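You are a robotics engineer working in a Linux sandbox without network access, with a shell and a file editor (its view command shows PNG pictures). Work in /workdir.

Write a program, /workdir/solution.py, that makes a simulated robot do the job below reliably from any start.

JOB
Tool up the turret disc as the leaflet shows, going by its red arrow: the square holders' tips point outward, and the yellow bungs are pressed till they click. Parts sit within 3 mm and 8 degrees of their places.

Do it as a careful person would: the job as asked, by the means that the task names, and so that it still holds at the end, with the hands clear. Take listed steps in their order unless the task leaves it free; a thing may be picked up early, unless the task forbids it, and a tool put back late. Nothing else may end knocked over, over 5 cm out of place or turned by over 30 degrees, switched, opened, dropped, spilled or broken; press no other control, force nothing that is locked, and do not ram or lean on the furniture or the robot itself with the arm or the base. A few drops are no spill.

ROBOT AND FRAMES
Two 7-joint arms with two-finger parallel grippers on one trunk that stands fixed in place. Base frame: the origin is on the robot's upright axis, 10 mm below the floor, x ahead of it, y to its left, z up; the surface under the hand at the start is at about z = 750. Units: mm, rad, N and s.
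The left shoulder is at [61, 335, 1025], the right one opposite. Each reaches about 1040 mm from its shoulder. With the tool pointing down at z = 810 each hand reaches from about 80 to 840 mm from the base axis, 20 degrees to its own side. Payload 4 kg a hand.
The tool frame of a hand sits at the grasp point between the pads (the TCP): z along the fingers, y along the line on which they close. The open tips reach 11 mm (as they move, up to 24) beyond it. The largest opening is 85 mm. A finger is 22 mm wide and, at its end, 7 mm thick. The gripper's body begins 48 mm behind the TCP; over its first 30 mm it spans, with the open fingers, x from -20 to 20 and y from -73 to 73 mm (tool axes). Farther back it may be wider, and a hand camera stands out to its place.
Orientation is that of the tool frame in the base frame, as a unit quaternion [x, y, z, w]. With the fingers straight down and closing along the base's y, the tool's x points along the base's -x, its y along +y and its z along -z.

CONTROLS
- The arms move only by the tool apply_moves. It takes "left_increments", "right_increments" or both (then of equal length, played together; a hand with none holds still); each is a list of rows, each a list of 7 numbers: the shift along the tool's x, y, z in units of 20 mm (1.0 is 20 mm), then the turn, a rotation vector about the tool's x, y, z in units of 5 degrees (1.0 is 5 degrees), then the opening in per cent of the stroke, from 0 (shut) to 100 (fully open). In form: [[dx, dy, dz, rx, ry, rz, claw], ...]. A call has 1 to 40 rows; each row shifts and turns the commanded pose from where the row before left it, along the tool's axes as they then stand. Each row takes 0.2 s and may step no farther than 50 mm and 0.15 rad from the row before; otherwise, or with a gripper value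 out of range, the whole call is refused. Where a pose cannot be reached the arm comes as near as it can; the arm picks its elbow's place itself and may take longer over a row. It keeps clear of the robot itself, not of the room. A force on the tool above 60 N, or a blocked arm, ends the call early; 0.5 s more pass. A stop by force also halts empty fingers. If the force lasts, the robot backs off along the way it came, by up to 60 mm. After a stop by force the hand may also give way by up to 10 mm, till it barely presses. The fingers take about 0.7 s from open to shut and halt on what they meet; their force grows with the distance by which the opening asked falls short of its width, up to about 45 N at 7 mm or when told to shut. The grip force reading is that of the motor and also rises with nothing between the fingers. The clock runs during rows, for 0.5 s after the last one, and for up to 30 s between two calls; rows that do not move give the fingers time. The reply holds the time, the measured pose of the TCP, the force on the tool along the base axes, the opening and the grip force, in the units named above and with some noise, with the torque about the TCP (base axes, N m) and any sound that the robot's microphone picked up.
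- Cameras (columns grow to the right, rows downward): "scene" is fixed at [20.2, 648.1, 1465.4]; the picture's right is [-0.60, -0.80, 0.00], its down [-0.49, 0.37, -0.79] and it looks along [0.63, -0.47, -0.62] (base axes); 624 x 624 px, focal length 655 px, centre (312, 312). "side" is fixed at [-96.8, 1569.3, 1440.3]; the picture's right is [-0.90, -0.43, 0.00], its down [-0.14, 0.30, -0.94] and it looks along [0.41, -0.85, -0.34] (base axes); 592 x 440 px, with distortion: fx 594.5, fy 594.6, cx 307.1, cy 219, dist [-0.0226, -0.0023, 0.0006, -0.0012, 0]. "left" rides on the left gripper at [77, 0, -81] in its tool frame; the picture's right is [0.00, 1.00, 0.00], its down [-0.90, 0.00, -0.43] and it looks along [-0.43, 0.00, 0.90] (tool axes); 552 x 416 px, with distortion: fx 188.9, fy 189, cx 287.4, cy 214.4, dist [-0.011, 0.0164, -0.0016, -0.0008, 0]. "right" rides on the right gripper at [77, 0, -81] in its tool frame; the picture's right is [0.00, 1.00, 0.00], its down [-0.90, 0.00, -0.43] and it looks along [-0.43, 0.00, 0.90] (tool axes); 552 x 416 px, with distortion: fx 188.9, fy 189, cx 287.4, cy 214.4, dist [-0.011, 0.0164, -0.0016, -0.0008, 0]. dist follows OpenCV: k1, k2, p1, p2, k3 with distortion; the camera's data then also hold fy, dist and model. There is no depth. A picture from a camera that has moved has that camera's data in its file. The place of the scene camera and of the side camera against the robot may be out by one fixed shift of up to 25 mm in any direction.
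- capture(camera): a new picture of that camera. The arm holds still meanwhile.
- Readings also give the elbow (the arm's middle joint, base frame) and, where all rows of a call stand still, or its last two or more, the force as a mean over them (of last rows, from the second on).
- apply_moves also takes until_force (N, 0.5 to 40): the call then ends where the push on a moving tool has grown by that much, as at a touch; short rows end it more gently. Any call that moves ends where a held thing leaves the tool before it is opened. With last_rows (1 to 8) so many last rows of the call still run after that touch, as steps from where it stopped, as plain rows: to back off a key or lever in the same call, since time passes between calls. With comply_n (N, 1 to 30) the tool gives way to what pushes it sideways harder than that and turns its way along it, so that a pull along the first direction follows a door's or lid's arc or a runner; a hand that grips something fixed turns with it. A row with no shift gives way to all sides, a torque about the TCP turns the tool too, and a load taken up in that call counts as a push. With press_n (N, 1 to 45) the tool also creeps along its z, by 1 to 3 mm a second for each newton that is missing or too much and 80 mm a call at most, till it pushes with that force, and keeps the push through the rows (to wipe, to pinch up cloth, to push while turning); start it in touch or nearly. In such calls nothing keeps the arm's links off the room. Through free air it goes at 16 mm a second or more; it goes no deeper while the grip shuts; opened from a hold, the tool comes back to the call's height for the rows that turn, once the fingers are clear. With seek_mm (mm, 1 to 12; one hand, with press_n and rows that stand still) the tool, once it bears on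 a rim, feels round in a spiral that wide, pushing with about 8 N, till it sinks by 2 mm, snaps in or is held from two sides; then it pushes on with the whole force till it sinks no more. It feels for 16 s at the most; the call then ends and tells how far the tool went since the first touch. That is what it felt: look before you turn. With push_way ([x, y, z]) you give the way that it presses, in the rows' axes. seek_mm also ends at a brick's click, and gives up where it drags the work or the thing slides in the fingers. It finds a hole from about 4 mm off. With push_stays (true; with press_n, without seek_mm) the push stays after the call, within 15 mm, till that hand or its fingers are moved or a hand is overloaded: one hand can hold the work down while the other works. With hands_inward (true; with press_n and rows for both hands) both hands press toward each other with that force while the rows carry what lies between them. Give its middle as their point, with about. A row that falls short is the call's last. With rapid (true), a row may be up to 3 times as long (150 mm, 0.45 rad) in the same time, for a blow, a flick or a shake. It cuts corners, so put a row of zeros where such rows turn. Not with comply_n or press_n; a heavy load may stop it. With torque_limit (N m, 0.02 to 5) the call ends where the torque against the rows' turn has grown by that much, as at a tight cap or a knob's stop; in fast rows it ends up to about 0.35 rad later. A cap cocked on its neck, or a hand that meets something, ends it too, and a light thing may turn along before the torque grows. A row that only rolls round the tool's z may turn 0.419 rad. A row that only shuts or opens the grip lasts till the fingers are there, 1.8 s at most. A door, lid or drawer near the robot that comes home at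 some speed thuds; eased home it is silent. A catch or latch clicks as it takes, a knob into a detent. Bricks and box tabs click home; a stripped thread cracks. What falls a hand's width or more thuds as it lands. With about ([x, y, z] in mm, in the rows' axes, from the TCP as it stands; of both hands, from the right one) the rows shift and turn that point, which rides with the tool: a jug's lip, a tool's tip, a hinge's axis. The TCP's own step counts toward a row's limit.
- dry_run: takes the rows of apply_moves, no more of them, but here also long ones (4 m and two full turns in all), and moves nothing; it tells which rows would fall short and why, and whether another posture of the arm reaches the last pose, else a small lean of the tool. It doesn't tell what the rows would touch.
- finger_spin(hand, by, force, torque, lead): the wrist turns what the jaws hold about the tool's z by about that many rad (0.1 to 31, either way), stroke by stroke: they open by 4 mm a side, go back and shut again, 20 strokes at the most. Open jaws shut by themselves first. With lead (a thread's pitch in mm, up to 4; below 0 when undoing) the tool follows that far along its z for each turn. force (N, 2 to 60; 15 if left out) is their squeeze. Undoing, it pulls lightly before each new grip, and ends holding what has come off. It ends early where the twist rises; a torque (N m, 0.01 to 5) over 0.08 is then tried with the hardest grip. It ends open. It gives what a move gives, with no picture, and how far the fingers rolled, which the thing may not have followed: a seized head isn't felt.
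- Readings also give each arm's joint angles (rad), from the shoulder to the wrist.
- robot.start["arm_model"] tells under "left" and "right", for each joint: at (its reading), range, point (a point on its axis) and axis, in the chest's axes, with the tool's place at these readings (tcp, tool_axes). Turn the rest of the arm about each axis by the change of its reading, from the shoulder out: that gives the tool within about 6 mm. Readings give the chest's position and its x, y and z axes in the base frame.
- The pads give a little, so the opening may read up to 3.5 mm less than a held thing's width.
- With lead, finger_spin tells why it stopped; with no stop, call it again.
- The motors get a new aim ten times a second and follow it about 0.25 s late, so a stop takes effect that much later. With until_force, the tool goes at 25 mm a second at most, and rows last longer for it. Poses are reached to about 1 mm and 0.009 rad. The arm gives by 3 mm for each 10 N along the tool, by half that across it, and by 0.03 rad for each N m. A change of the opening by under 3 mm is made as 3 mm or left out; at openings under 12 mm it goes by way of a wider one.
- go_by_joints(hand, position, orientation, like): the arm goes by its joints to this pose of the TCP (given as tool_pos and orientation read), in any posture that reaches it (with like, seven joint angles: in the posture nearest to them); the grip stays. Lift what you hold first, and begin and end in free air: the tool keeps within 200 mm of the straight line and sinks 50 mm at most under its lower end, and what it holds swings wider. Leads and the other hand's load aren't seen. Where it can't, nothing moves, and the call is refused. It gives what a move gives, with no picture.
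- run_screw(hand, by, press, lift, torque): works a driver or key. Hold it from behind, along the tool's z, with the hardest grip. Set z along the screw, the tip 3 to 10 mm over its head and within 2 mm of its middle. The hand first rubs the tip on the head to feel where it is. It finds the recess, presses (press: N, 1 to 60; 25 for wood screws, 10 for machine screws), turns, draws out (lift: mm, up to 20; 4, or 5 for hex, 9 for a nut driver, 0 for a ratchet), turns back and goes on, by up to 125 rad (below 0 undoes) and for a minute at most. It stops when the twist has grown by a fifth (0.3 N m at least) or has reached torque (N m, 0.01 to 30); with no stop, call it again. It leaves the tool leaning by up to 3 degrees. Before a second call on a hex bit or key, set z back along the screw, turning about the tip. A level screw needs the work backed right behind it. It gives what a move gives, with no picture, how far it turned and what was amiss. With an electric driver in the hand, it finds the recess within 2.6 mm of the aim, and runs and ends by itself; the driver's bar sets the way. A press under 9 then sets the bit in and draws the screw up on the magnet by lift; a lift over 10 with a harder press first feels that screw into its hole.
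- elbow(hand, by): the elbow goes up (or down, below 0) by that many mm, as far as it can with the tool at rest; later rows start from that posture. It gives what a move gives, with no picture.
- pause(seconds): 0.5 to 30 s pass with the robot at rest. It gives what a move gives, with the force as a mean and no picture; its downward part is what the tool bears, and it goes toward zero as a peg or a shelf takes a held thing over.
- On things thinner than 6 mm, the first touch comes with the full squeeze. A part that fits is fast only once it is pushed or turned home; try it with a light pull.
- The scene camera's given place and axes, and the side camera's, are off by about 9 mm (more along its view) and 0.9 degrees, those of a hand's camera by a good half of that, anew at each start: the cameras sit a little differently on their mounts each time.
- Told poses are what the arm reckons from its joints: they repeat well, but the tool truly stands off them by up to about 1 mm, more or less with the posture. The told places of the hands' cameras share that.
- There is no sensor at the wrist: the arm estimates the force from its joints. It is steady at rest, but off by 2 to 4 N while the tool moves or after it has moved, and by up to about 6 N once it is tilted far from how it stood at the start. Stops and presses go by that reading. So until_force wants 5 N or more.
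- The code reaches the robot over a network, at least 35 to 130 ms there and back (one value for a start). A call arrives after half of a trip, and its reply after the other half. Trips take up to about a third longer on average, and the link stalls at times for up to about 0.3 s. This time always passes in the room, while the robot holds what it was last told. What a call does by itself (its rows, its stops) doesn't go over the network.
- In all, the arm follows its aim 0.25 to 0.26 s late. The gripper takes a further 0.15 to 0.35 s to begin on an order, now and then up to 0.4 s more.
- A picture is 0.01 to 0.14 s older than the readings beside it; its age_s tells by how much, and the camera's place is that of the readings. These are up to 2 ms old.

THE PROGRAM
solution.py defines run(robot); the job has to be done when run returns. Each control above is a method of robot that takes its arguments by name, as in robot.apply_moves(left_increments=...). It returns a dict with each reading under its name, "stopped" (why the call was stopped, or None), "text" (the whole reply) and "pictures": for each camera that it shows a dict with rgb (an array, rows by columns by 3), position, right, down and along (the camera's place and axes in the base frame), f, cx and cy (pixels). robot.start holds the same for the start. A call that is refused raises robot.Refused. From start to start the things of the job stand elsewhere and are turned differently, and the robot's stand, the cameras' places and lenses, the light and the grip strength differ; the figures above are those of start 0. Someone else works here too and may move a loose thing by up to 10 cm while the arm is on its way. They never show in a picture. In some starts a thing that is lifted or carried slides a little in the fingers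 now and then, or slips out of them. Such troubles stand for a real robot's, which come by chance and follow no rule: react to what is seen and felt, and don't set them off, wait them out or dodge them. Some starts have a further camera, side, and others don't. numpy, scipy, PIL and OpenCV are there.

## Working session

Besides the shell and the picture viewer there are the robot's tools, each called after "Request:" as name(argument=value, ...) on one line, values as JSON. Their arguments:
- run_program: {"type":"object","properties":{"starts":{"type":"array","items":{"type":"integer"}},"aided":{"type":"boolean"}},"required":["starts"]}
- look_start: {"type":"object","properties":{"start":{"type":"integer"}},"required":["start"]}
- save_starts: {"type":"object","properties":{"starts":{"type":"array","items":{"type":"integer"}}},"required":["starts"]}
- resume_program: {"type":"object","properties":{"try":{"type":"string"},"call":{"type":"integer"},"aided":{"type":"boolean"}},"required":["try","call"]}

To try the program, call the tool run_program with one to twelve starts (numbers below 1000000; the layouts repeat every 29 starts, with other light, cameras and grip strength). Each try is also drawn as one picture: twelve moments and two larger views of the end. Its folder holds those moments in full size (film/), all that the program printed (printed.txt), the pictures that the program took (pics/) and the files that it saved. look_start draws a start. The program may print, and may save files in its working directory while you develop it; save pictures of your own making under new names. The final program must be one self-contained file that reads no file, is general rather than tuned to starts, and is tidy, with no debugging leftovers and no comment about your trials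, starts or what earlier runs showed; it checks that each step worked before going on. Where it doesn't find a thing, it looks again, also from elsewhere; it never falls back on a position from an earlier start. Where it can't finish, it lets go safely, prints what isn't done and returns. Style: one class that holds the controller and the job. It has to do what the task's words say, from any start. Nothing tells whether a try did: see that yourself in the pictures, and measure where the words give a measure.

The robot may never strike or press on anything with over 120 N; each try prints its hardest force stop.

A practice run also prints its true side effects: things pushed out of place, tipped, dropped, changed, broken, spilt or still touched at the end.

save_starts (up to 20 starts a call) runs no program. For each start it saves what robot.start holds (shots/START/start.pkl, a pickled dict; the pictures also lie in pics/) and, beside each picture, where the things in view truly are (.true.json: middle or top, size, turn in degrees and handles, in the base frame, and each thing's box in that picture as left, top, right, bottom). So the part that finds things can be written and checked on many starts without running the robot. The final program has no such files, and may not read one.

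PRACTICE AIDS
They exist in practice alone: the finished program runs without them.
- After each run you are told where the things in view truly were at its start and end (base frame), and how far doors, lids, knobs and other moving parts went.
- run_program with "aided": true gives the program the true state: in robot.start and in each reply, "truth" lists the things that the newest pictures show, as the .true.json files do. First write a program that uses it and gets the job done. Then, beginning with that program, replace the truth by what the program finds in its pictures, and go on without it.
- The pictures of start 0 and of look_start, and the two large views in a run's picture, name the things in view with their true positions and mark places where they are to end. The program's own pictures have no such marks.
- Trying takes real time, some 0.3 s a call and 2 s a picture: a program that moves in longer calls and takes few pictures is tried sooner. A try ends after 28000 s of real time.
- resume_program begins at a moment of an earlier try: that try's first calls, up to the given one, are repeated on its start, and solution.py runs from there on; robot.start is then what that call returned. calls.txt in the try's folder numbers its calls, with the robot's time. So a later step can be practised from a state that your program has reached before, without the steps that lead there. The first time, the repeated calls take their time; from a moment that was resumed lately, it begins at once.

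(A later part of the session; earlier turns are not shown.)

```bash
cd /workdir && grep -n "pause" solution.py; for d in runs/027_start3*; do echo "$d: $(grep -c pause $d/calls.txt) pauses: $(grep pause $d/calls.txt | tr '\n' ';')  pics $(ls $d/pics/*.png | wc -l)"; done; cmp solution.py runs/027_start306/solution.py && echo same; ls runs/027_start306/pics | grep png | tr '\n' ' '
```

```text
1422:            self.note(self.robot.pause(seconds=4))
runs/027_start300: 0 pauses:   pics 82
runs/027_start301: 0 pauses:   pics 75
runs/027_start302: 0 pauses:   pics 82
runs/027_start303: 0 pauses:   pics 91
runs/027_start304: 0 pauses:   pics 87
runs/027_start305: 1 pauses: 200 453.6 s pause;  pics 97
runs/027_start306: 2 pauses: 222 519.8 s pause;335 790.9 s pause;  pics 139
runs/027_start307: 0 pauses:   pics 82
runs/027_start308: 0 pauses:   pics 88
runs/027_start309: 0 pauses:   pics 82
runs/027_start310: 0 pauses:   pics 86
runs/027_start311: 0 pauses:   pics 82
same
000_left.png 000_right.png 000_scene.png 000_side.png 007_left.png 010_left.png 013_left.png 015_left.png 018_left.png 020_left.png 023_left.png 026_left.png 033_right.png 036_right.png 038_right.png 041_right.png 043_right.png 046_right.png 049_right.png 052_right.png 054_right.png 057_right.png 059_right.png 061_right.png 064_right.png 067_left.png 070_left.png 072_left.png 074_left.png 077_left.png 079_left.png 081_left.png 085_right.png 088_right.png 090_right.png 094_right.png 096_right.png 099_right.png 104_right.png 114_right.png 118_left.png 123_left.png 132_left.png 135_left.png 140_left.png 149_left.png 152_left.png 157_left.png 164_left.png 166_left.png 169_left.png 171_left.png 173_left.png 179_left.png 186_left.png 188_left.png 194_left.png 200_left.png 202_left.png 208_left.png 213_left.png 216_left.png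 221_left.png 227_left.png 229_left.png 234_left.png 240_left.png 242_left.png 247_left.png 253_left.png 256_right.png 263_right.png 266_right.png 268_right.png 270_right.png 272_right.png 274_right.png 277_left.png 279_left.png 281_left.png 283_left.png 285_left.png 287_left.png 290_left.png 293_right.png 295_right.png 299_right.png 301_right.png 303_right.png 308_right.png 314_right.png 316_right.png 322_right.png 330_right.png 332_right.png 334_right.png 336_right.png 338_right.png 344_right.png 351_right.png 355_left.png 357_left.png 360_left.png 362_left.png 365_right.png 371_right.png 376_right.png 378_right.png 384_right.png 386_right.png 388_right.png 390_right.png 392_right.png 395_right.png 398_left.png 400_left.png 402_left.png 404_left.png 406_left.png 408_left.png 410_left.png 414_right.png 417_right.png 419_right.png 421_right.png 424_right.png 429_right.png 435_right.png 438_right.png 443_right.png 448_right.png 452_left.png 454_left.png 456_left.png 459_left.png 462_left.png 464_left.png 466_left.png 468_left.png 
```

```bash
cd /workdir && sed -n 1,520p solution.py
```

```text
"""Tools up the turret disc as its leaflet shows. Lengths are in mm, angles in rad, poses 4 x 4."""

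from collections import Counter
from contextlib import suppress
from functools import cache
from itertools import combinations, product
from types import SimpleNamespace as Record

import cv2
import numpy as np
from scipy import ndimage
from scipy.optimize import least_squares
from scipy.spatial.transform import Rotation

UP = np.array([0.0, 0.0, 1.0])
LEVEL = np.pi / 2
HANDS = ("left", "right")
# The height near which the bench is sought.
ROUGH_BENCH = 750.0

# The disc, in its own frame: origin in the middle of its top, x along the red arrow.
DISC_HEIGHT, DISC_RADIUS, STATION_RADIUS, HOLE_RADIUS = 66.0, 106.3, 80.0, 10.75
ARROW = np.array([[2.5, 16.0, 5.0], [2.5, -16.0, 5.0], [35.0, 0.0, 5.0]])

# Strong colours as hue, spread of hue and least saturation, all against the grey of the fingers.
HUES = {"yellow": (1.29, 0.42, 0.33), "bronze": (0.68, 0.56, 0.18), "gold": (1.15, 0.45, 0.16),
        "red": (0.1, 0.75, 0.38), "blue": (-2.0, 0.65, 0.2)}
COLOURS = ("bench", "white", "steel", "gleam", "black", "hole", *HUES)

SQUARES = ("blue holder", "red holder")
TOOLS = ("drill", "countersink", "reamer")
# Where the holes lie along each block.
BLOCKS = {"drill block": (-55, 0, 55), "short block": (-35, 35), "long block": (-70, 0, 70)}

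# The leaflet's panels in their order: which part goes to which station. Station 1 is at the arrow's tip.
PANELS = ([("bung", 3), ("bung", 6), ("bung", 8)],
          [("blue holder", 5), ("red holder", 1)],
          [("round holder", 2), ("round holder", 4), ("round holder", 7)],
          [("sleeve", 2), ("sleeve", 4), ("sleeve", 7)],
          [("drill", 2), ("countersink", 4), ("reamer", 7)])
STEPS = [step for panel in PANELS for step in panel]
# For each part: what takes it, and how high that thing's mouth and the seated part's foot are over the disc.
SEATS = {"bung": ("station", 0, -10), "sleeve": ("round holder", 30, 6),
         **dict.fromkeys((*SQUARES, "round holder"), ("station", 0, -30)),
         **dict.fromkeys(TOOLS, ("sleeve", 40, 4))}

# The share of its length by which a part may slide down between the pads.
SLIDE = 0.27
CLICK_FORCES = (20, 30, 38, 45, 45)

# The size of a cell of the bench's grid, and the falling step lengths of two searches for a pose.
CELL = 5.0
LONG_CLIMB = (10, 6, 10, 4, 6, 3, 4, 2, 1, 1)
FREE_CLIMB = (4, 3, 3, 2, 3, 2, 2, 1.2, 1.2, 0.8)

# The gripper's stroke, half a pad's width, the camera's place on the hand, and the wrist's reach from the shoulder.
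STROKE = 85.0
PAD = 11.0
CAMERA = np.array([77.0, 0.0, -81.0])
WRIST_REACH = 715.0
# The palm and what is mounted on a hand, as boxes in the tool's frame.
MOUNTED = (((-20, 20), (-32, 32), (-46, -45)), ((45, 108), (-22, 22), (-120, -66)),
           ((45, 88), (-46, 46), (-185, -142)), ((-63, -45), (-25, 25), (-132, -80)))
# Gaps between the hand and the things around it. Each level names the gaps of the pads, the links and the body.
MARGINS = (0, 2, 4, 8, 14)
MARGIN_LEVELS = np.array([(0, 1, 2), (1, 2, 3), (2, 2, 3), (3, 3, 3), (4, 4, 4)])
MARGIN_COSTS = np.array([np.inf, 3.0, 1.0, 0.4, 0.1, 0.0])


def unit(v):
    return v / np.maximum(np.linalg.norm(v, axis=-1, keepdims=True), 1e-9)


def dot(a, b):
    return np.sum(a * b, axis=-1)


def pose(shift=(0, 0, 0), turn=(0, 0, 0)):
    """Poses from shifts and rotation vectors, which may be stacked."""
    shift, turn = np.broadcast_arrays(np.asarray(shift, float), np.asarray(turn, float))
    out = np.zeros(shift.shape[:-1] + (4, 4))
    turns = Rotation.from_rotvec(np.array(turn).reshape(-1, 3)).as_matrix()
    out[..., :3, :3] = turns.reshape(shift.shape + (3,))
    out[..., :3, 3] = shift
    out[..., 3, 3] = 1
    return out


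def inverse(frames):
    return np.linalg.inv(frames)


def carry(frames, points):
    """Points of a frame (or of each of a stack of frames) in the frame's parent."""
    return points @ np.swapaxes(frames[..., :3, :3], -1, -2) + frames[..., None, :3, 3]


def raised(frames, by):
    return pose(np.multiply.outer(by, UP)) @ frames


def distance(one, other):
    return np.linalg.norm((one - other)[..., :3, 3], axis=-1)


def turn_of(frame):
    return Rotation.from_matrix(frame[:3, :3]).as_rotvec()


def angle(one, other, axis):
    return np.arctan2(dot(np.cross(one, other), axis), dot(one, other))


def swung(ways, axis, by):
    """Directions square to an axis, turned about it."""
    return np.cos(by) * ways + np.sin(by) * np.cross(axis, ways)


def pointing(position, fingers, closing):
    """Tool poses from the directions in which the fingers point and close."""
    tools = pose(position + 0 * fingers)
    tools[..., :3, :3] = np.stack([np.cross(closing, fingers), closing, fingers], axis=-1)
    return tools


def facing(spins, pitches):
    """Tool attitudes with level jaws: turned about the vertical, and leaning about the line on which they close."""
    return pose(turn=np.outer(spins, UP)) @ pose(turn=np.outer(np.pi + pitches, (0, 1, 0)))


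def bearing(angles):
    angles = np.asarray(angles, float)
    return np.stack([np.cos(angles), np.sin(angles), np.zeros_like(angles)], axis=-1)


def circle(count):
    return np.arange(count) * 2 * np.pi / count


def ramp(values, start, end):
    return np.clip((values - start) / (end - start), 0, 1)


def lattice(*axes):
    return np.stack(np.meshgrid(*axes, indexing="ij"), axis=-1).reshape(-1, len(axes))


def tip_reach(opening):
    """How far the finger tips reach beyond the grasp point."""
    return np.sqrt(57.15 ** 2 - (opening / 2 - 5.4) ** 2) - 33.0


def finger_links(opening, tip):
    """The links of one finger as chains of cross sections (z, inner y, outer y, half width in x)."""
    inner = opening / 2
    return [[(tip, inner, inner + 7, 11), (tip - 7, inner, inner + 12, 11), (tip - 38, inner, inner + 15, 11)],
            [(tip - 38, inner + 1, inner + 18, 13), (tip - 47, inner + 1, inner + 31, 19),
             (-78, 5, 60 + 0.15 * opening, 19)]]


def solid(colour, lower, upper):
    """A convex piece between two rings of corners that run anticlockwise."""
    rings = np.array([lower, upper], float)
    along = np.roll(rings, -1, axis=1) - rings
    cap = unit(np.cross(along[0, 0], along[0, 1]))
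    normals = np.vstack([unit(np.cross(along[0], rings[1] - rings[0])), -cap, cap])
    return Record(colour=COLOURS.index(colour), rings=rings, normals=normals,
                  offsets=dot(normals, np.vstack([rings[0], rings[:, 0]])))


def turned(colour, low, high, radius, top=None, sides=24):
    ring = bearing(circle(sides))
    return solid(colour, radius * ring + low * UP, (top or radius) * ring + high * UP)


def box(colour, low, high, length, width, middle=0.0):
    ring = np.array([[1, 1, 0], [-1, 1, 0], [-1, -1, 0], [1, -1, 0]]) * [length / 2, width / 2, 0] + [middle, 0, 0]
    return solid(colour, ring + low * UP, ring + high * UP)


def shape(*pieces, rests=()):
    """A thing's shape, with points along its edges and over its skin. The first piece is its main one.

    rests are the turns about x and y at which it can lie on a level surface, besides upright."""
    corners = np.concatenate([piece.rings.reshape(-1, 3) for piece in pieces])
    size = np.linalg.norm(np.ptp(corners, axis=0))
    edges, skin = [], []
    for number, piece in enumerate(pieces):
        (lower, upper), count = piece.rings, len(piece.rings[0])
        for k in range(count):
            after = (k + 1) % count
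            for start, end, faces in ((lower[k], lower[after], (k, count)), (upper[k], upper[after], (k, count + 1)),
                                      (lower[after], upper[after], (k, after))):
                length = np.linalg.norm(end - start)
                steps = int(length / max(2.5, size / 40)) + 1
                edges += [[*(start + (end - start) * (step + 0.5) / steps), *unit(end - start),
                           *piece.normals[list(faces)].ravel(), length / steps, number] for step in range(steps)]
            middles = piece.rings.mean(axis=1)
            for a, b, c, d in ((lower[k], lower[after], upper[k], upper[after]),
                               (lower[k], lower[after], middles[0], middles[0]),
                               (upper[k], upper[after], middles[1], middles[1])):
                across = np.linspace(0, 1, int(np.linalg.norm(b - a) / 3) + 2)[:, None]
                onward = np.linspace(0, 1, int(np.linalg.norm(c - a) / 3) + 2)[:, None, None]
                skin.append(((a + across * (b - a)) * (1 - onward) + (c + across * (d - c)) * onward).reshape(-1, 3))
    skin = np.concatenate(skin)
    skin = skin[np.unique((skin // 2.5).astype(int), axis=0, return_index=True)[1]]
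    core = pieces[0].rings.mean(axis=(0, 1))
    turns = [(x, y, 0) for x, y in ((0, 0), *rests)] + [(0, y, 0) for y in (0.4, 0.8, 1.2, 1.95, 2.35, 2.75)]
    resting = pose(turn=turns) @ pose(-core)
    resting = raised(resting, -carry(resting, corners)[..., 2].min(axis=1))
    return Record(pieces=pieces, corners=corners, size=size, edges=np.array(edges), skin=skin, core=core,
                  height=corners[:, 2].max(), round=len(pieces[0].rings[0]) > 4, probes=np.zeros((288, 48, 7), "f"),
                  rests=resting[:len(rests) + 1], leans=resting[len(rests) + 1:])


def entries(pieces, eye, points):
    """For each piece, where the rays from the eye enter it, as shares of the way to the points."""
    shares = []
    for piece in pieces:
        rates = (points - eye) @ piece.normals.T
        ways = (piece.offsets - piece.normals @ eye) / np.where(np.abs(rates) < 1e-9, 1e-9, rates)
        enter = np.where(rates <= -1e-9, ways, 0).max(axis=-1)
        shares.append(np.where(enter < np.where(rates > -1e-9, ways, np.inf).min(axis=-1), enter, np.inf))
    return np.array(shares)


def outline(form, eye):
    """The edges at which a shape's colour ends as seen from the eye, all in the shape's frame."""
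    edges = form.edges
    sights = eye - edges[:, :3]
    edges = edges[(dot(edges[:, 6:9], sights) > 0) != (dot(edges[:, 9:12], sights) > 0)]
    points, tangents = edges[:, :3], edges[:, 3:6]
    outward = np.cross(tangents, unit(eye - points))
    lengths = edges[:, 12] * np.linalg.norm(outward, axis=1)
    outward = unit(outward) * np.sign(dot(outward, edges[:, 6:9] + edges[:, 9:12]))[:, None]
    colours = np.array([piece.colour for piece in form.pieces])
    inside, outside = (entries(form.pieces, eye, points + gap * outward) for gap in (-0.3, 0.8))
    own = edges[:, 13].astype(int)
    beyond = np.where(np.isfinite(outside.min(axis=0)), colours[outside.argmin(axis=0)], -1)
    keep = (inside.argmin(axis=0) == own) & np.isfinite(inside.min(axis=0)) & (beyond != colours[own])
    return Record(points=points[keep], tangents=tangents[keep], outward=outward[keep], lengths=lengths[keep],
                  colours=colours[own][keep])


def probes(form, eyes):
    """For each eye, points spread along the outline: their places, outward directions and colours."""
    sights = unit(eyes - form.core)
    slots = (np.round(np.arctan2(sights[:, 1], sights[:, 0]) * 12 / np.pi).astype(int) % 24 * 12
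             + np.minimum(np.arccos(sights[:, 2]) * 12 / np.pi, 11).astype(int))
    for slot in set(slots[form.probes[slots, 0, 6] == 0]):
        around, down = slot // 12 * np.pi / 12, (slot % 12 + 0.5) * np.pi / 12
        seen = outline(form, form.core + (250 + form.size) * (np.sin(down) * bearing(around) + np.cos(down) * UP))
        shares = np.cumsum(seen.lengths * np.where(seen.colours == COLOURS.index("steel"), 0.4, 1))
        picks = np.searchsorted(shares, (np.arange(48) + 0.5) / 48 * shares[-1])
        form.probes[slot] = np.column_stack([seen.points, seen.outward, seen.colours])[picks]
    return form.probes[slots]


def centre(thing):
    return carry(thing.pose, SHAPES[thing.kind].height / 2 * UP)[0]


def square_holder(colour):
    return shape(box(colour, 30, 56, 36, 36), turned("steel", 0, 30, 9.75), box("black", 39, 51, 22, 11, 29),
                 box("gold", 51, 53.5, 10, 9, 36), rests=[(np.pi, 0), (LEVEL, 0), (-LEVEL, 0), (0, -LEVEL)])


def block(height, length, width):
    return shape(box("white", 0, height, length, width), rests=[(LEVEL, 0), (0, LEVEL)])


SLAB = box("white", 0, 1, 4, 420, -2).rings[0]
SHAPES = {
    "bung": shape(turned("yellow", 10, 13, 15), turned("yellow", 0, 10, 9.75), turned("yellow", 13, 27, 7.8),
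                  rests=[(0, 1.09), (0, 2.04), (0, np.pi)]),
    "blue holder": square_holder("blue"),
    "red holder": square_holder("red"),
    "round holder": shape(turned("black", 30, 60, 17.6), turned("steel", 0, 30, 9.75),
                          turned("hole", 60, 60.05, 10.2), rests=[(0, LEVEL), (0, 1.4), (0, np.pi)]),
    "sleeve": shape(turned("bronze", 0, 24, 9.7), turned("bronze", 24, 34, 13.3), turned("hole", 34, 34.05, 6),
                    turned("hole", -0.05, 0, 6), rests=[(0, 1.42), (0, np.pi)]),
    "drill": shape(turned("gold", 0, 96, 5.75), turned("gold", 96, 100, 5.75, 0.5), rests=[(0, LEVEL)]),
    "countersink": shape(turned("black", 55, 63, 10.9), turned("black", 0, 55, 5.75),
                         turned("black", 63, 74, 10.9, 0.5), rests=[(0, 1.47)]),
    "reamer": shape(turned("steel", 76, 110, 7.6), turned("steel", 0, 76, 5.75), rests=[(0, 1.55), (0, np.pi)]),
    "drill block": block(30, 159, 50),
    "short block": block(38, 132, 60),
    "long block": block(38, 202, 60),
    "station": shape(turned("hole", -0.05, 0, HOLE_RADIUS)),
    "leaflet": shape(solid("white", SLAB, SLAB + [-139, 0, 262]), box("white", 0, 2, 190, 420, -97)),
    "disc": shape(turned("steel", -40, 0, DISC_RADIUS + 0.5), turned("steel", 0, 5, 65),
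                  box("black", -DISC_HEIGHT, 12 - DISC_HEIGHT, 140, 200), turned("black", -DISC_HEIGHT, -40, 60)),
}


@cache
def hand_skin(opening, width=12.0):
    """Points over a hand that is to shut from this opening to this width, and the zone of the hand for each."""
    links = finger_links(opening, tip_reach(width))
    sections = np.concatenate([np.linspace(one, other, int((one[0] - other[0]) / 8) + 2)
                               for link in links for one, other in zip(link, link[1:])])
    fingers = [lattice((-half, 0, half), np.outer((-1, 1), (inner, (inner + outer) / 2, outer)).ravel(), [z])
               for z, inner, outer, half in sections]
    body = [48 * bearing(circle(18)) + z * UP for z in range(-76, -320, -20)]
    body += [lattice(*(np.linspace(low, high, int((high - low) / 17) + 2) for low, high in spans)) for spans in MOUNTED]
    points = np.concatenate(fingers + body)
    return points, np.digitize(-points[:, 2], (20, 44))


@cache
def grasps(kind):
    """The ways to hold a part between the pads: tool poses in its frame, widths, and costs for weak holds."""
    form, rows = SHAPES[kind], []
    for piece, spin in product(form.pieces if form.round else form.pieces[:1], circle(1 if form.round else 4)):
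        (low, high), (radius, upper) = piece.rings[:, 0, 2], piece.rings[:, 0, 0]
        if high - low < 7 or radius != upper:
            continue
        tip = tip_reach(2 * radius)
        face = lattice([0] if form.round else np.arange(-radius, radius) + 0.5, [0], np.arange(low, high) + 0.5)
        skin = carry(pose(turn=-spin * UP), form.skin[::2])
        proud = np.abs(skin[:, 1]) > radius + 0.7
        for pitch in circle(48):
            corner = PAD * (abs(np.cos(pitch)) + abs(np.sin(pitch)))
            sides = np.maximum([corner - radius + 2, corner - radius + 4.5, 7] if form.round else [8, corner + 7.5], 0)
            anchors = lattice(np.unique([0, *sides, *-sides]), [0], np.linspace(low - 8, high + 8, 27))
            tools = pose(anchors, (0, np.pi + pitch, 0)) @ pose((PAD - tip) * UP)
            touch, near = carry(inverse(tools), face), carry(inverse(tools), skin)
            touch = ramp(np.maximum(np.abs(touch[..., 0]) - PAD, np.abs(touch[..., 2] - tip + 17) - 17), 0.5, -0.5)
            lengths = touch.sum(axis=1) ** (1 if form.round else 0.5)
            pinched = proud & (np.abs(near[..., 0]) < PAD + 1.5) & (near[..., 2] < tip + 1.5)
            good = (lengths > 5.5) & ~(pinched | (near[..., 2] < -40)).any(axis=1)
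            costs = 8 / np.clip(lengths, 1, 24) + np.abs(anchors[:, 0]) / 40 + 0.2 * (np.abs(anchors[:, 0]) == 7)
            rows += [(pose(turn=spin * UP) @ tool, 2 * radius, cost) for tool, cost in zip(tools[good], costs[good])]
    tools, widths, costs = map(np.array, zip(*rows))
    return Record(tools=tools, widths=widths, costs=costs, opening=np.ptp(form.corners[:, 1]) + 11)


def snags(kind, grasp, tools):
    """For each tool pose, whether the open fingers would catch on the part as they go straight up or down."""
    corners = carry(inverse(grasp), SHAPES[kind].corners)
    corners = corners[np.abs(corners[:, 1]) > grasps(kind).opening / 2 - 2]
    swept = corners - np.multiply.outer(np.arange(0, 60, 3), tools[:, None, 2, :3])
    return ((np.abs(swept[..., 0]) < PAD + 1.5) & (swept[..., 2] < tip_reach(0))).any(axis=(0, 2))


class TurretJob:
    """The arms' controller, the eyes and the job."""

    def __init__(self, robot):
        self.robot = robot
        self.state = dict(robot.start)
        self.opening = {hand: STROKE for hand in HANDS}
        self.mount = {hand: np.eye(4) for hand in HANDS}
        self.arm = {hand: self.measure_arm(hand) for hand in HANDS}
        self.aim = {hand: self.tool(hand) for hand in HANDS}
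        self.green = {hand: np.array([-0.16, -0.16, 4.86]) for hand in HANDS}
        self.parked = self.held = self.disc = self.relief = None
        self.chart = self.grid = self.top = None
        self.hands, self.fixed, self.loose, self.doubts = [], [], [], []
        self.seated = {}
        self.stale = True

    # ------------------------------------------------------------------ arms

    def measure_arm(self, hand):
        """The lengths and axes of an arm, with room for the corrections that calibration finds."""
        model, chest = self.robot.start["arm_model"][hand], np.array(self.state["chest axes"])
        joints = np.array(model["point"]) @ chest + self.state["chest position"]
        return Record(shoulder=np.append(joints[0, :2], joints[1, 2]),
                      upper=np.linalg.norm(joints[3] - joints[1]), fore=np.linalg.norm(joints[5] - joints[3]),
                      hand=np.linalg.norm(np.array(model["tcp"]) - model["point"][5]),
                      joints=joints, axes=unit(np.array(model["axis"]) @ chest), at=np.array(model["at"]),
                      offsets=np.zeros(7), anchor=np.eye(4), bias=np.eye(4))

    def screws(self, hand):
        """How the hand shifts and turns with each joint, as the arm stands now."""
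        arm, frame, rows = self.arm[hand], np.eye(4), []
        for joint, axis, turn in zip(arm.joints, arm.axes, self.state[hand + "_joint angles"] - arm.at):
            rows.append([*np.cross(carry(frame, joint)[0], frame[:3, :3] @ axis), *frame[:3, :3] @ axis])
            frame = frame @ pose(joint, turn * axis) @ pose(-joint)
        return np.array(rows)

    def tool(self, hand):
        """The tool's pose, corrected for the offsets in the joints' readings."""
        turn = Rotation.from_quat(self.state[hand + "_orientation"]).as_rotvec()
        return self.arm[hand].bias @ pose(self.state[hand + "_tool_pos"], turn)

    def width(self, hand):
        return self.state[hand + "_gripper_width"]

    def arm_to(self, hand, wrist):
        """How the arm stands with its wrist at these places and its elbow up."""
        arm = self.arm[hand]
        reach, line = np.linalg.norm(wrist - arm.shoulder, axis=-1), unit(wrist - arm.shoulder)
        level = unit(np.cross(line, UP))
        along = (arm.upper ** 2 - arm.fore ** 2 + reach ** 2) / (2 * reach)
        out = np.sqrt(np.maximum(arm.upper ** 2 - along ** 2, 0))
        elbow = arm.shoulder + along[..., None] * line + out[..., None] * np.cross(level, line)
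        return Record(wrist=wrist, reach=reach, elbow=elbow, level=level, forearm=unit(wrist - elbow),
                      lift=np.arcsin(line[..., 2]) + np.arctan2(out, along))

    def posture(self, hand, tools):
        """How the arm stands at these tool poses, with the three angles of its wrist."""
        fingers = tools[..., :3, 2]
        now = self.arm_to(hand, tools[..., :3, 3] - self.arm[hand].hand * fingers)
        now.hinge = unit(np.cross(fingers, now.forearm))
        now.roll = angle(now.level, now.hinge, now.forearm)
        now.bend = angle(fingers, now.forearm, now.hinge)
        now.twist = angle(now.hinge, tools[..., :3, 1], fingers)
        return now

    def sweep(self, hand, start, goal, stride):
        """Tool poses, stride of them to a row, along which the wrist's angles change evenly.

        The wrist goes straight. With a part in the fingers, these go straight instead, as far as the arm allows."""
        ends, arm = self.posture(hand, np.array([start, goal])), self.arm[hand]
        angles = np.column_stack([ends.roll, ends.bend, ends.twist])
        rows = int(max(distance(start, goal) / 10 / stride, np.linalg.norm(np.ptp(angles, axis=0)) / 0.11)) + 1
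        wrists, chord, angles = (np.linspace(*pair, rows * stride + 1)[1:]
                                 for pair in (ends.wrist - arm.shoulder, (start[:3, 3], goal[:3, 3]), angles))
        nearest, tools = min(*np.linalg.norm((ends.wrist - arm.shoulder)[:, :2], axis=1), 400), None
        for _ in range(10 if self.held else 1):
            wrists[:, :2] *= np.maximum(nearest / np.linalg.norm(wrists[:, :2], axis=1, keepdims=True), 1)
            now = self.arm_to(hand, arm.shoulder + wrists)
            hinge = swung(now.level, now.forearm, angles[:, :1])
            fingers = swung(now.forearm, hinge, -angles[:, 1:2])
            way = pointing(now.wrist + arm.hand * fingers, fingers, swung(hinge, fingers, angles[:, 2:]))
            if tools is not None and not self.reachable(hand, way).all():
                break
            tools, wrists = way, wrists + 0.25 * (chord - way[:, :3, 3])
        return tools

    def reachable(self, hand, tools, slack=0.0):
        now = self.posture(hand, tools)
        excess = [(now.reach - WRIST_REACH) / 150, (220 - now.reach) / 150, 0.35 - now.bend, now.bend - 1.92,
                  np.abs(now.roll) - 1.65, np.abs(now.twist) - 2.65, now.lift - 1.42]
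        return np.max(excess, axis=0) < slack

    def hold(self, hand, position, fingers, twist, slack=0.0):
        """The tool pose with this twist of the last joint, leaning out or in as far as the arm needs it to."""
        leans = np.outer(np.arange(0, 0.9, 0.02), (1, -1)).reshape(-1, 1) * np.cross(self.outward(hand, position), UP)
        fingers = Rotation.from_rotvec(leans).apply(unit(fingers))
        hinges = self.posture(hand, pointing(position, fingers, fingers)).hinge
        tools = pointing(position, fingers, swung(hinges, fingers, twist))
        return tools[self.reachable(hand, tools, slack).argmax()]

    def note(self, reply):
        """Takes in the readings of a reply."""
        self.state.update(reply)
        if self.held and "left the tool" in reply["text"]:
            self.held.slipped = True
        for hand, arm in self.arm.items():
            bias = arm.anchor @ pose(*np.split(arm.offsets @ self.screws(hand), 2))
            self.aim[hand], arm.bias = bias @ inverse(arm.bias) @ self.aim[hand], bias
        return reply

    def drive(self, hand, tools, opening=None, rest=2, **options):
        """Plays one row for each pose, then rows at rest. Returns the last reply."""
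        if opening is not None:
            self.opening[hand] = float(np.clip(opening, 0, STROKE))
        claw = 100 * self.opening[hand] / STROKE
        tools = [*tools] + [tools[-1] if tools else self.aim[hand]] * rest
        while tools:
            batch, tools, rows = tools[:40], tools[40:], []
            for tool in batch:
                step = inverse(self.aim[hand]) @ tool
                row = [*step[:3, 3] / 20, *np.degrees(turn_of(step)) / 5, claw]
                rows.append([round(float(value), 6) for value in row])
                self.aim[hand] = tool
            reply = self.note(self.robot.apply_moves(**{hand + "_increments": rows}, **options))
            miss = inverse(self.aim[hand]) @ self.tool(hand)
            astray = max(np.linalg.norm(miss[:3, 3]) / 1.7, np.linalg.norm(turn_of(miss)) / 0.014) > (5 if tools else 1)
            if reply["stopped"] or options or astray or "now the measured one" in reply["text"]:
                self.aim[hand] = self.tool(hand)
                break
        return reply

    @staticmethod
    def line(start, goal, step):
        """Poses on the straight way from start to goal."""
        shift, turn = goal[:3, 3] - start[:3, 3], turn_of(inverse(start) @ goal)
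        count = int(max(np.linalg.norm(shift) / step, np.linalg.norm(turn) / 0.125)) + 1
        shares = np.arange(1, count + 1)[:, None] / count
        return list(pose(shares * shift) @ start @ pose(turn=shares * turn))

    def slide(self, hand, goal, step=15.0, **options):
        """Moves the tool straight to the goal."""
        if options:
            self.aim[hand] = self.tool(hand)
        return self.drive(hand, self.line(self.aim[hand], goal, step), **options)

    def lifted(self, hand, tool, height):
        """The tool pose raised to at least this height, leaning as the arm needs it to."""
        if tool[2, 3] >= height:
            return tool
        return self.hold(hand, np.append(tool[:2, 3], height), tool[:3, 2], self.posture(hand, tool).twist, 0.04)

    def tidy_arm(self, hand):
        """Brings a sunken elbow up again, and joints that have swung through back round."""
        tool, side = self.tool(hand), -1 if hand == "left" else 1
        tool = self.hold(hand, tool[:3, 3], tool[:3, 2], np.clip(self.posture(hand, tool).twist, -2.6, 2.6))
        now = self.posture(hand, tool)
        usual = np.array([side * np.arctan2(now.level[0], -now.level[1]), LEVEL - now.lift, 0, 1.3,
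                          -side * now.roll, now.bend, -side * now.twist])
        sag = now.elbow[2] - self.state[hand + "_elbow"][2]
        with suppress(self.robot.Refused):
            if (np.abs(usual - self.state[hand + "_joint angles"]).max() > 1.4
                    and tool[2, 3] > self.arm[hand].shoulder[2] - 80):
                self.note(self.robot.go_by_joints(hand=hand, position=tool[:3, 3].tolist(), like=usual.tolist(),
                                                  orientation=Rotation.from_matrix(tool[:3, :3]).as_quat().tolist()))
                self.aim[hand] = self.tool(hand)
            elif sag > 25:
                self.note(self.robot.elbow(hand=hand, by=float(sag - 8)))

    # -------------------------------------------------------------- pictures

    def view_of(self, camera, picture):
        """A picture freed of distortion, with the camera's pose and a mask of what the fingers leave open."""
        height, width = picture["rgb"].shape[:2]
        lens = np.array([[picture["f"], 0, picture["cx"]], [0, picture.get("fy", picture["f"]), picture["cy"]],
```

```bash
cd /workdir && python - <<'E'
import glob, cv2, numpy as np
ims=[]
for d in sorted(glob.glob('runs/027_start3*')):
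    f=sorted(glob.glob(d+'/pics/*.png'))[-2]
    im=cv2.imread(f)[0:330,70:490].copy(); cv2.putText(im,d[-3:],(5,22),0,0.7,(0,255,255),2); ims.append(im)
cv2.imwrite('tmp/ends027.png',np.vstack([np.hstack(ims[i:i+4]) for i in (0,4,8)]))
ims=[]
for d,names in (('runs/027_start306',['263_right','266_right','308_right','314_right','376_right','378_right','417_right','421_right']),):
    for n in names:
        im=cv2.imread(d+'/pics/'+n+'.png')[0:380,70:490].copy(); cv2.putText(im,d[-3:]+' '+n,(5,22),0,0.7,(0,255,255),2); ims.append(im)
cv2.imwrite('tmp/slips027.png',np.vstack([np.hstack(ims[i:i+4]) for i in (0,4)]))
E
ls runs/027_start305/pics | grep png | tr '\n' ' '
```

```text
000_left.png 000_right.png 000_scene.png 000_side.png 006_right.png 009_right.png 012_right.png 014_right.png 017_right.png 019_right.png 022_right.png 026_right.png 030_right.png 032_right.png 035_right.png 037_right.png 040_right.png 042_right.png 045_right.png 047_right.png 050_right.png 052_right.png 054_right.png 057_right.png 059_right.png 062_right.png 068_right.png 076_right.png 078_right.png 084_right.png 092_right.png 094_right.png 101_right.png 110_right.png 112_right.png 119_right.png 124_right.png 127_right.png 134_right.png 142_right.png 144_right.png 146_right.png 149_right.png 151_right.png 154_right.png 159_right.png 165_right.png 167_right.png 173_right.png 178_right.png 180_right.png 186_right.png 192_right.png 194_right.png 199_right.png 205_right.png 207_right.png 212_right.png 218_right.png 220_right.png 226_right.png 231_right.png 233_right.png 241_right.png 243_right.png 245_right.png 247_right.png 249_right.png 251_right.png 254_right.png 256_right.png 258_right.png 260_right.png 262_right.png 264_right.png 266_right.png 269_right.png 271_right.png 274_right.png 276_right.png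 279_right.png 284_right.png 289_right.png 291_right.png 297_right.png 302_right.png 304_right.png 310_right.png 315_right.png 317_right.png 319_right.png 322_right.png 325_right.png 328_right.png 330_right.png 332_right.png 335_right.png 
```

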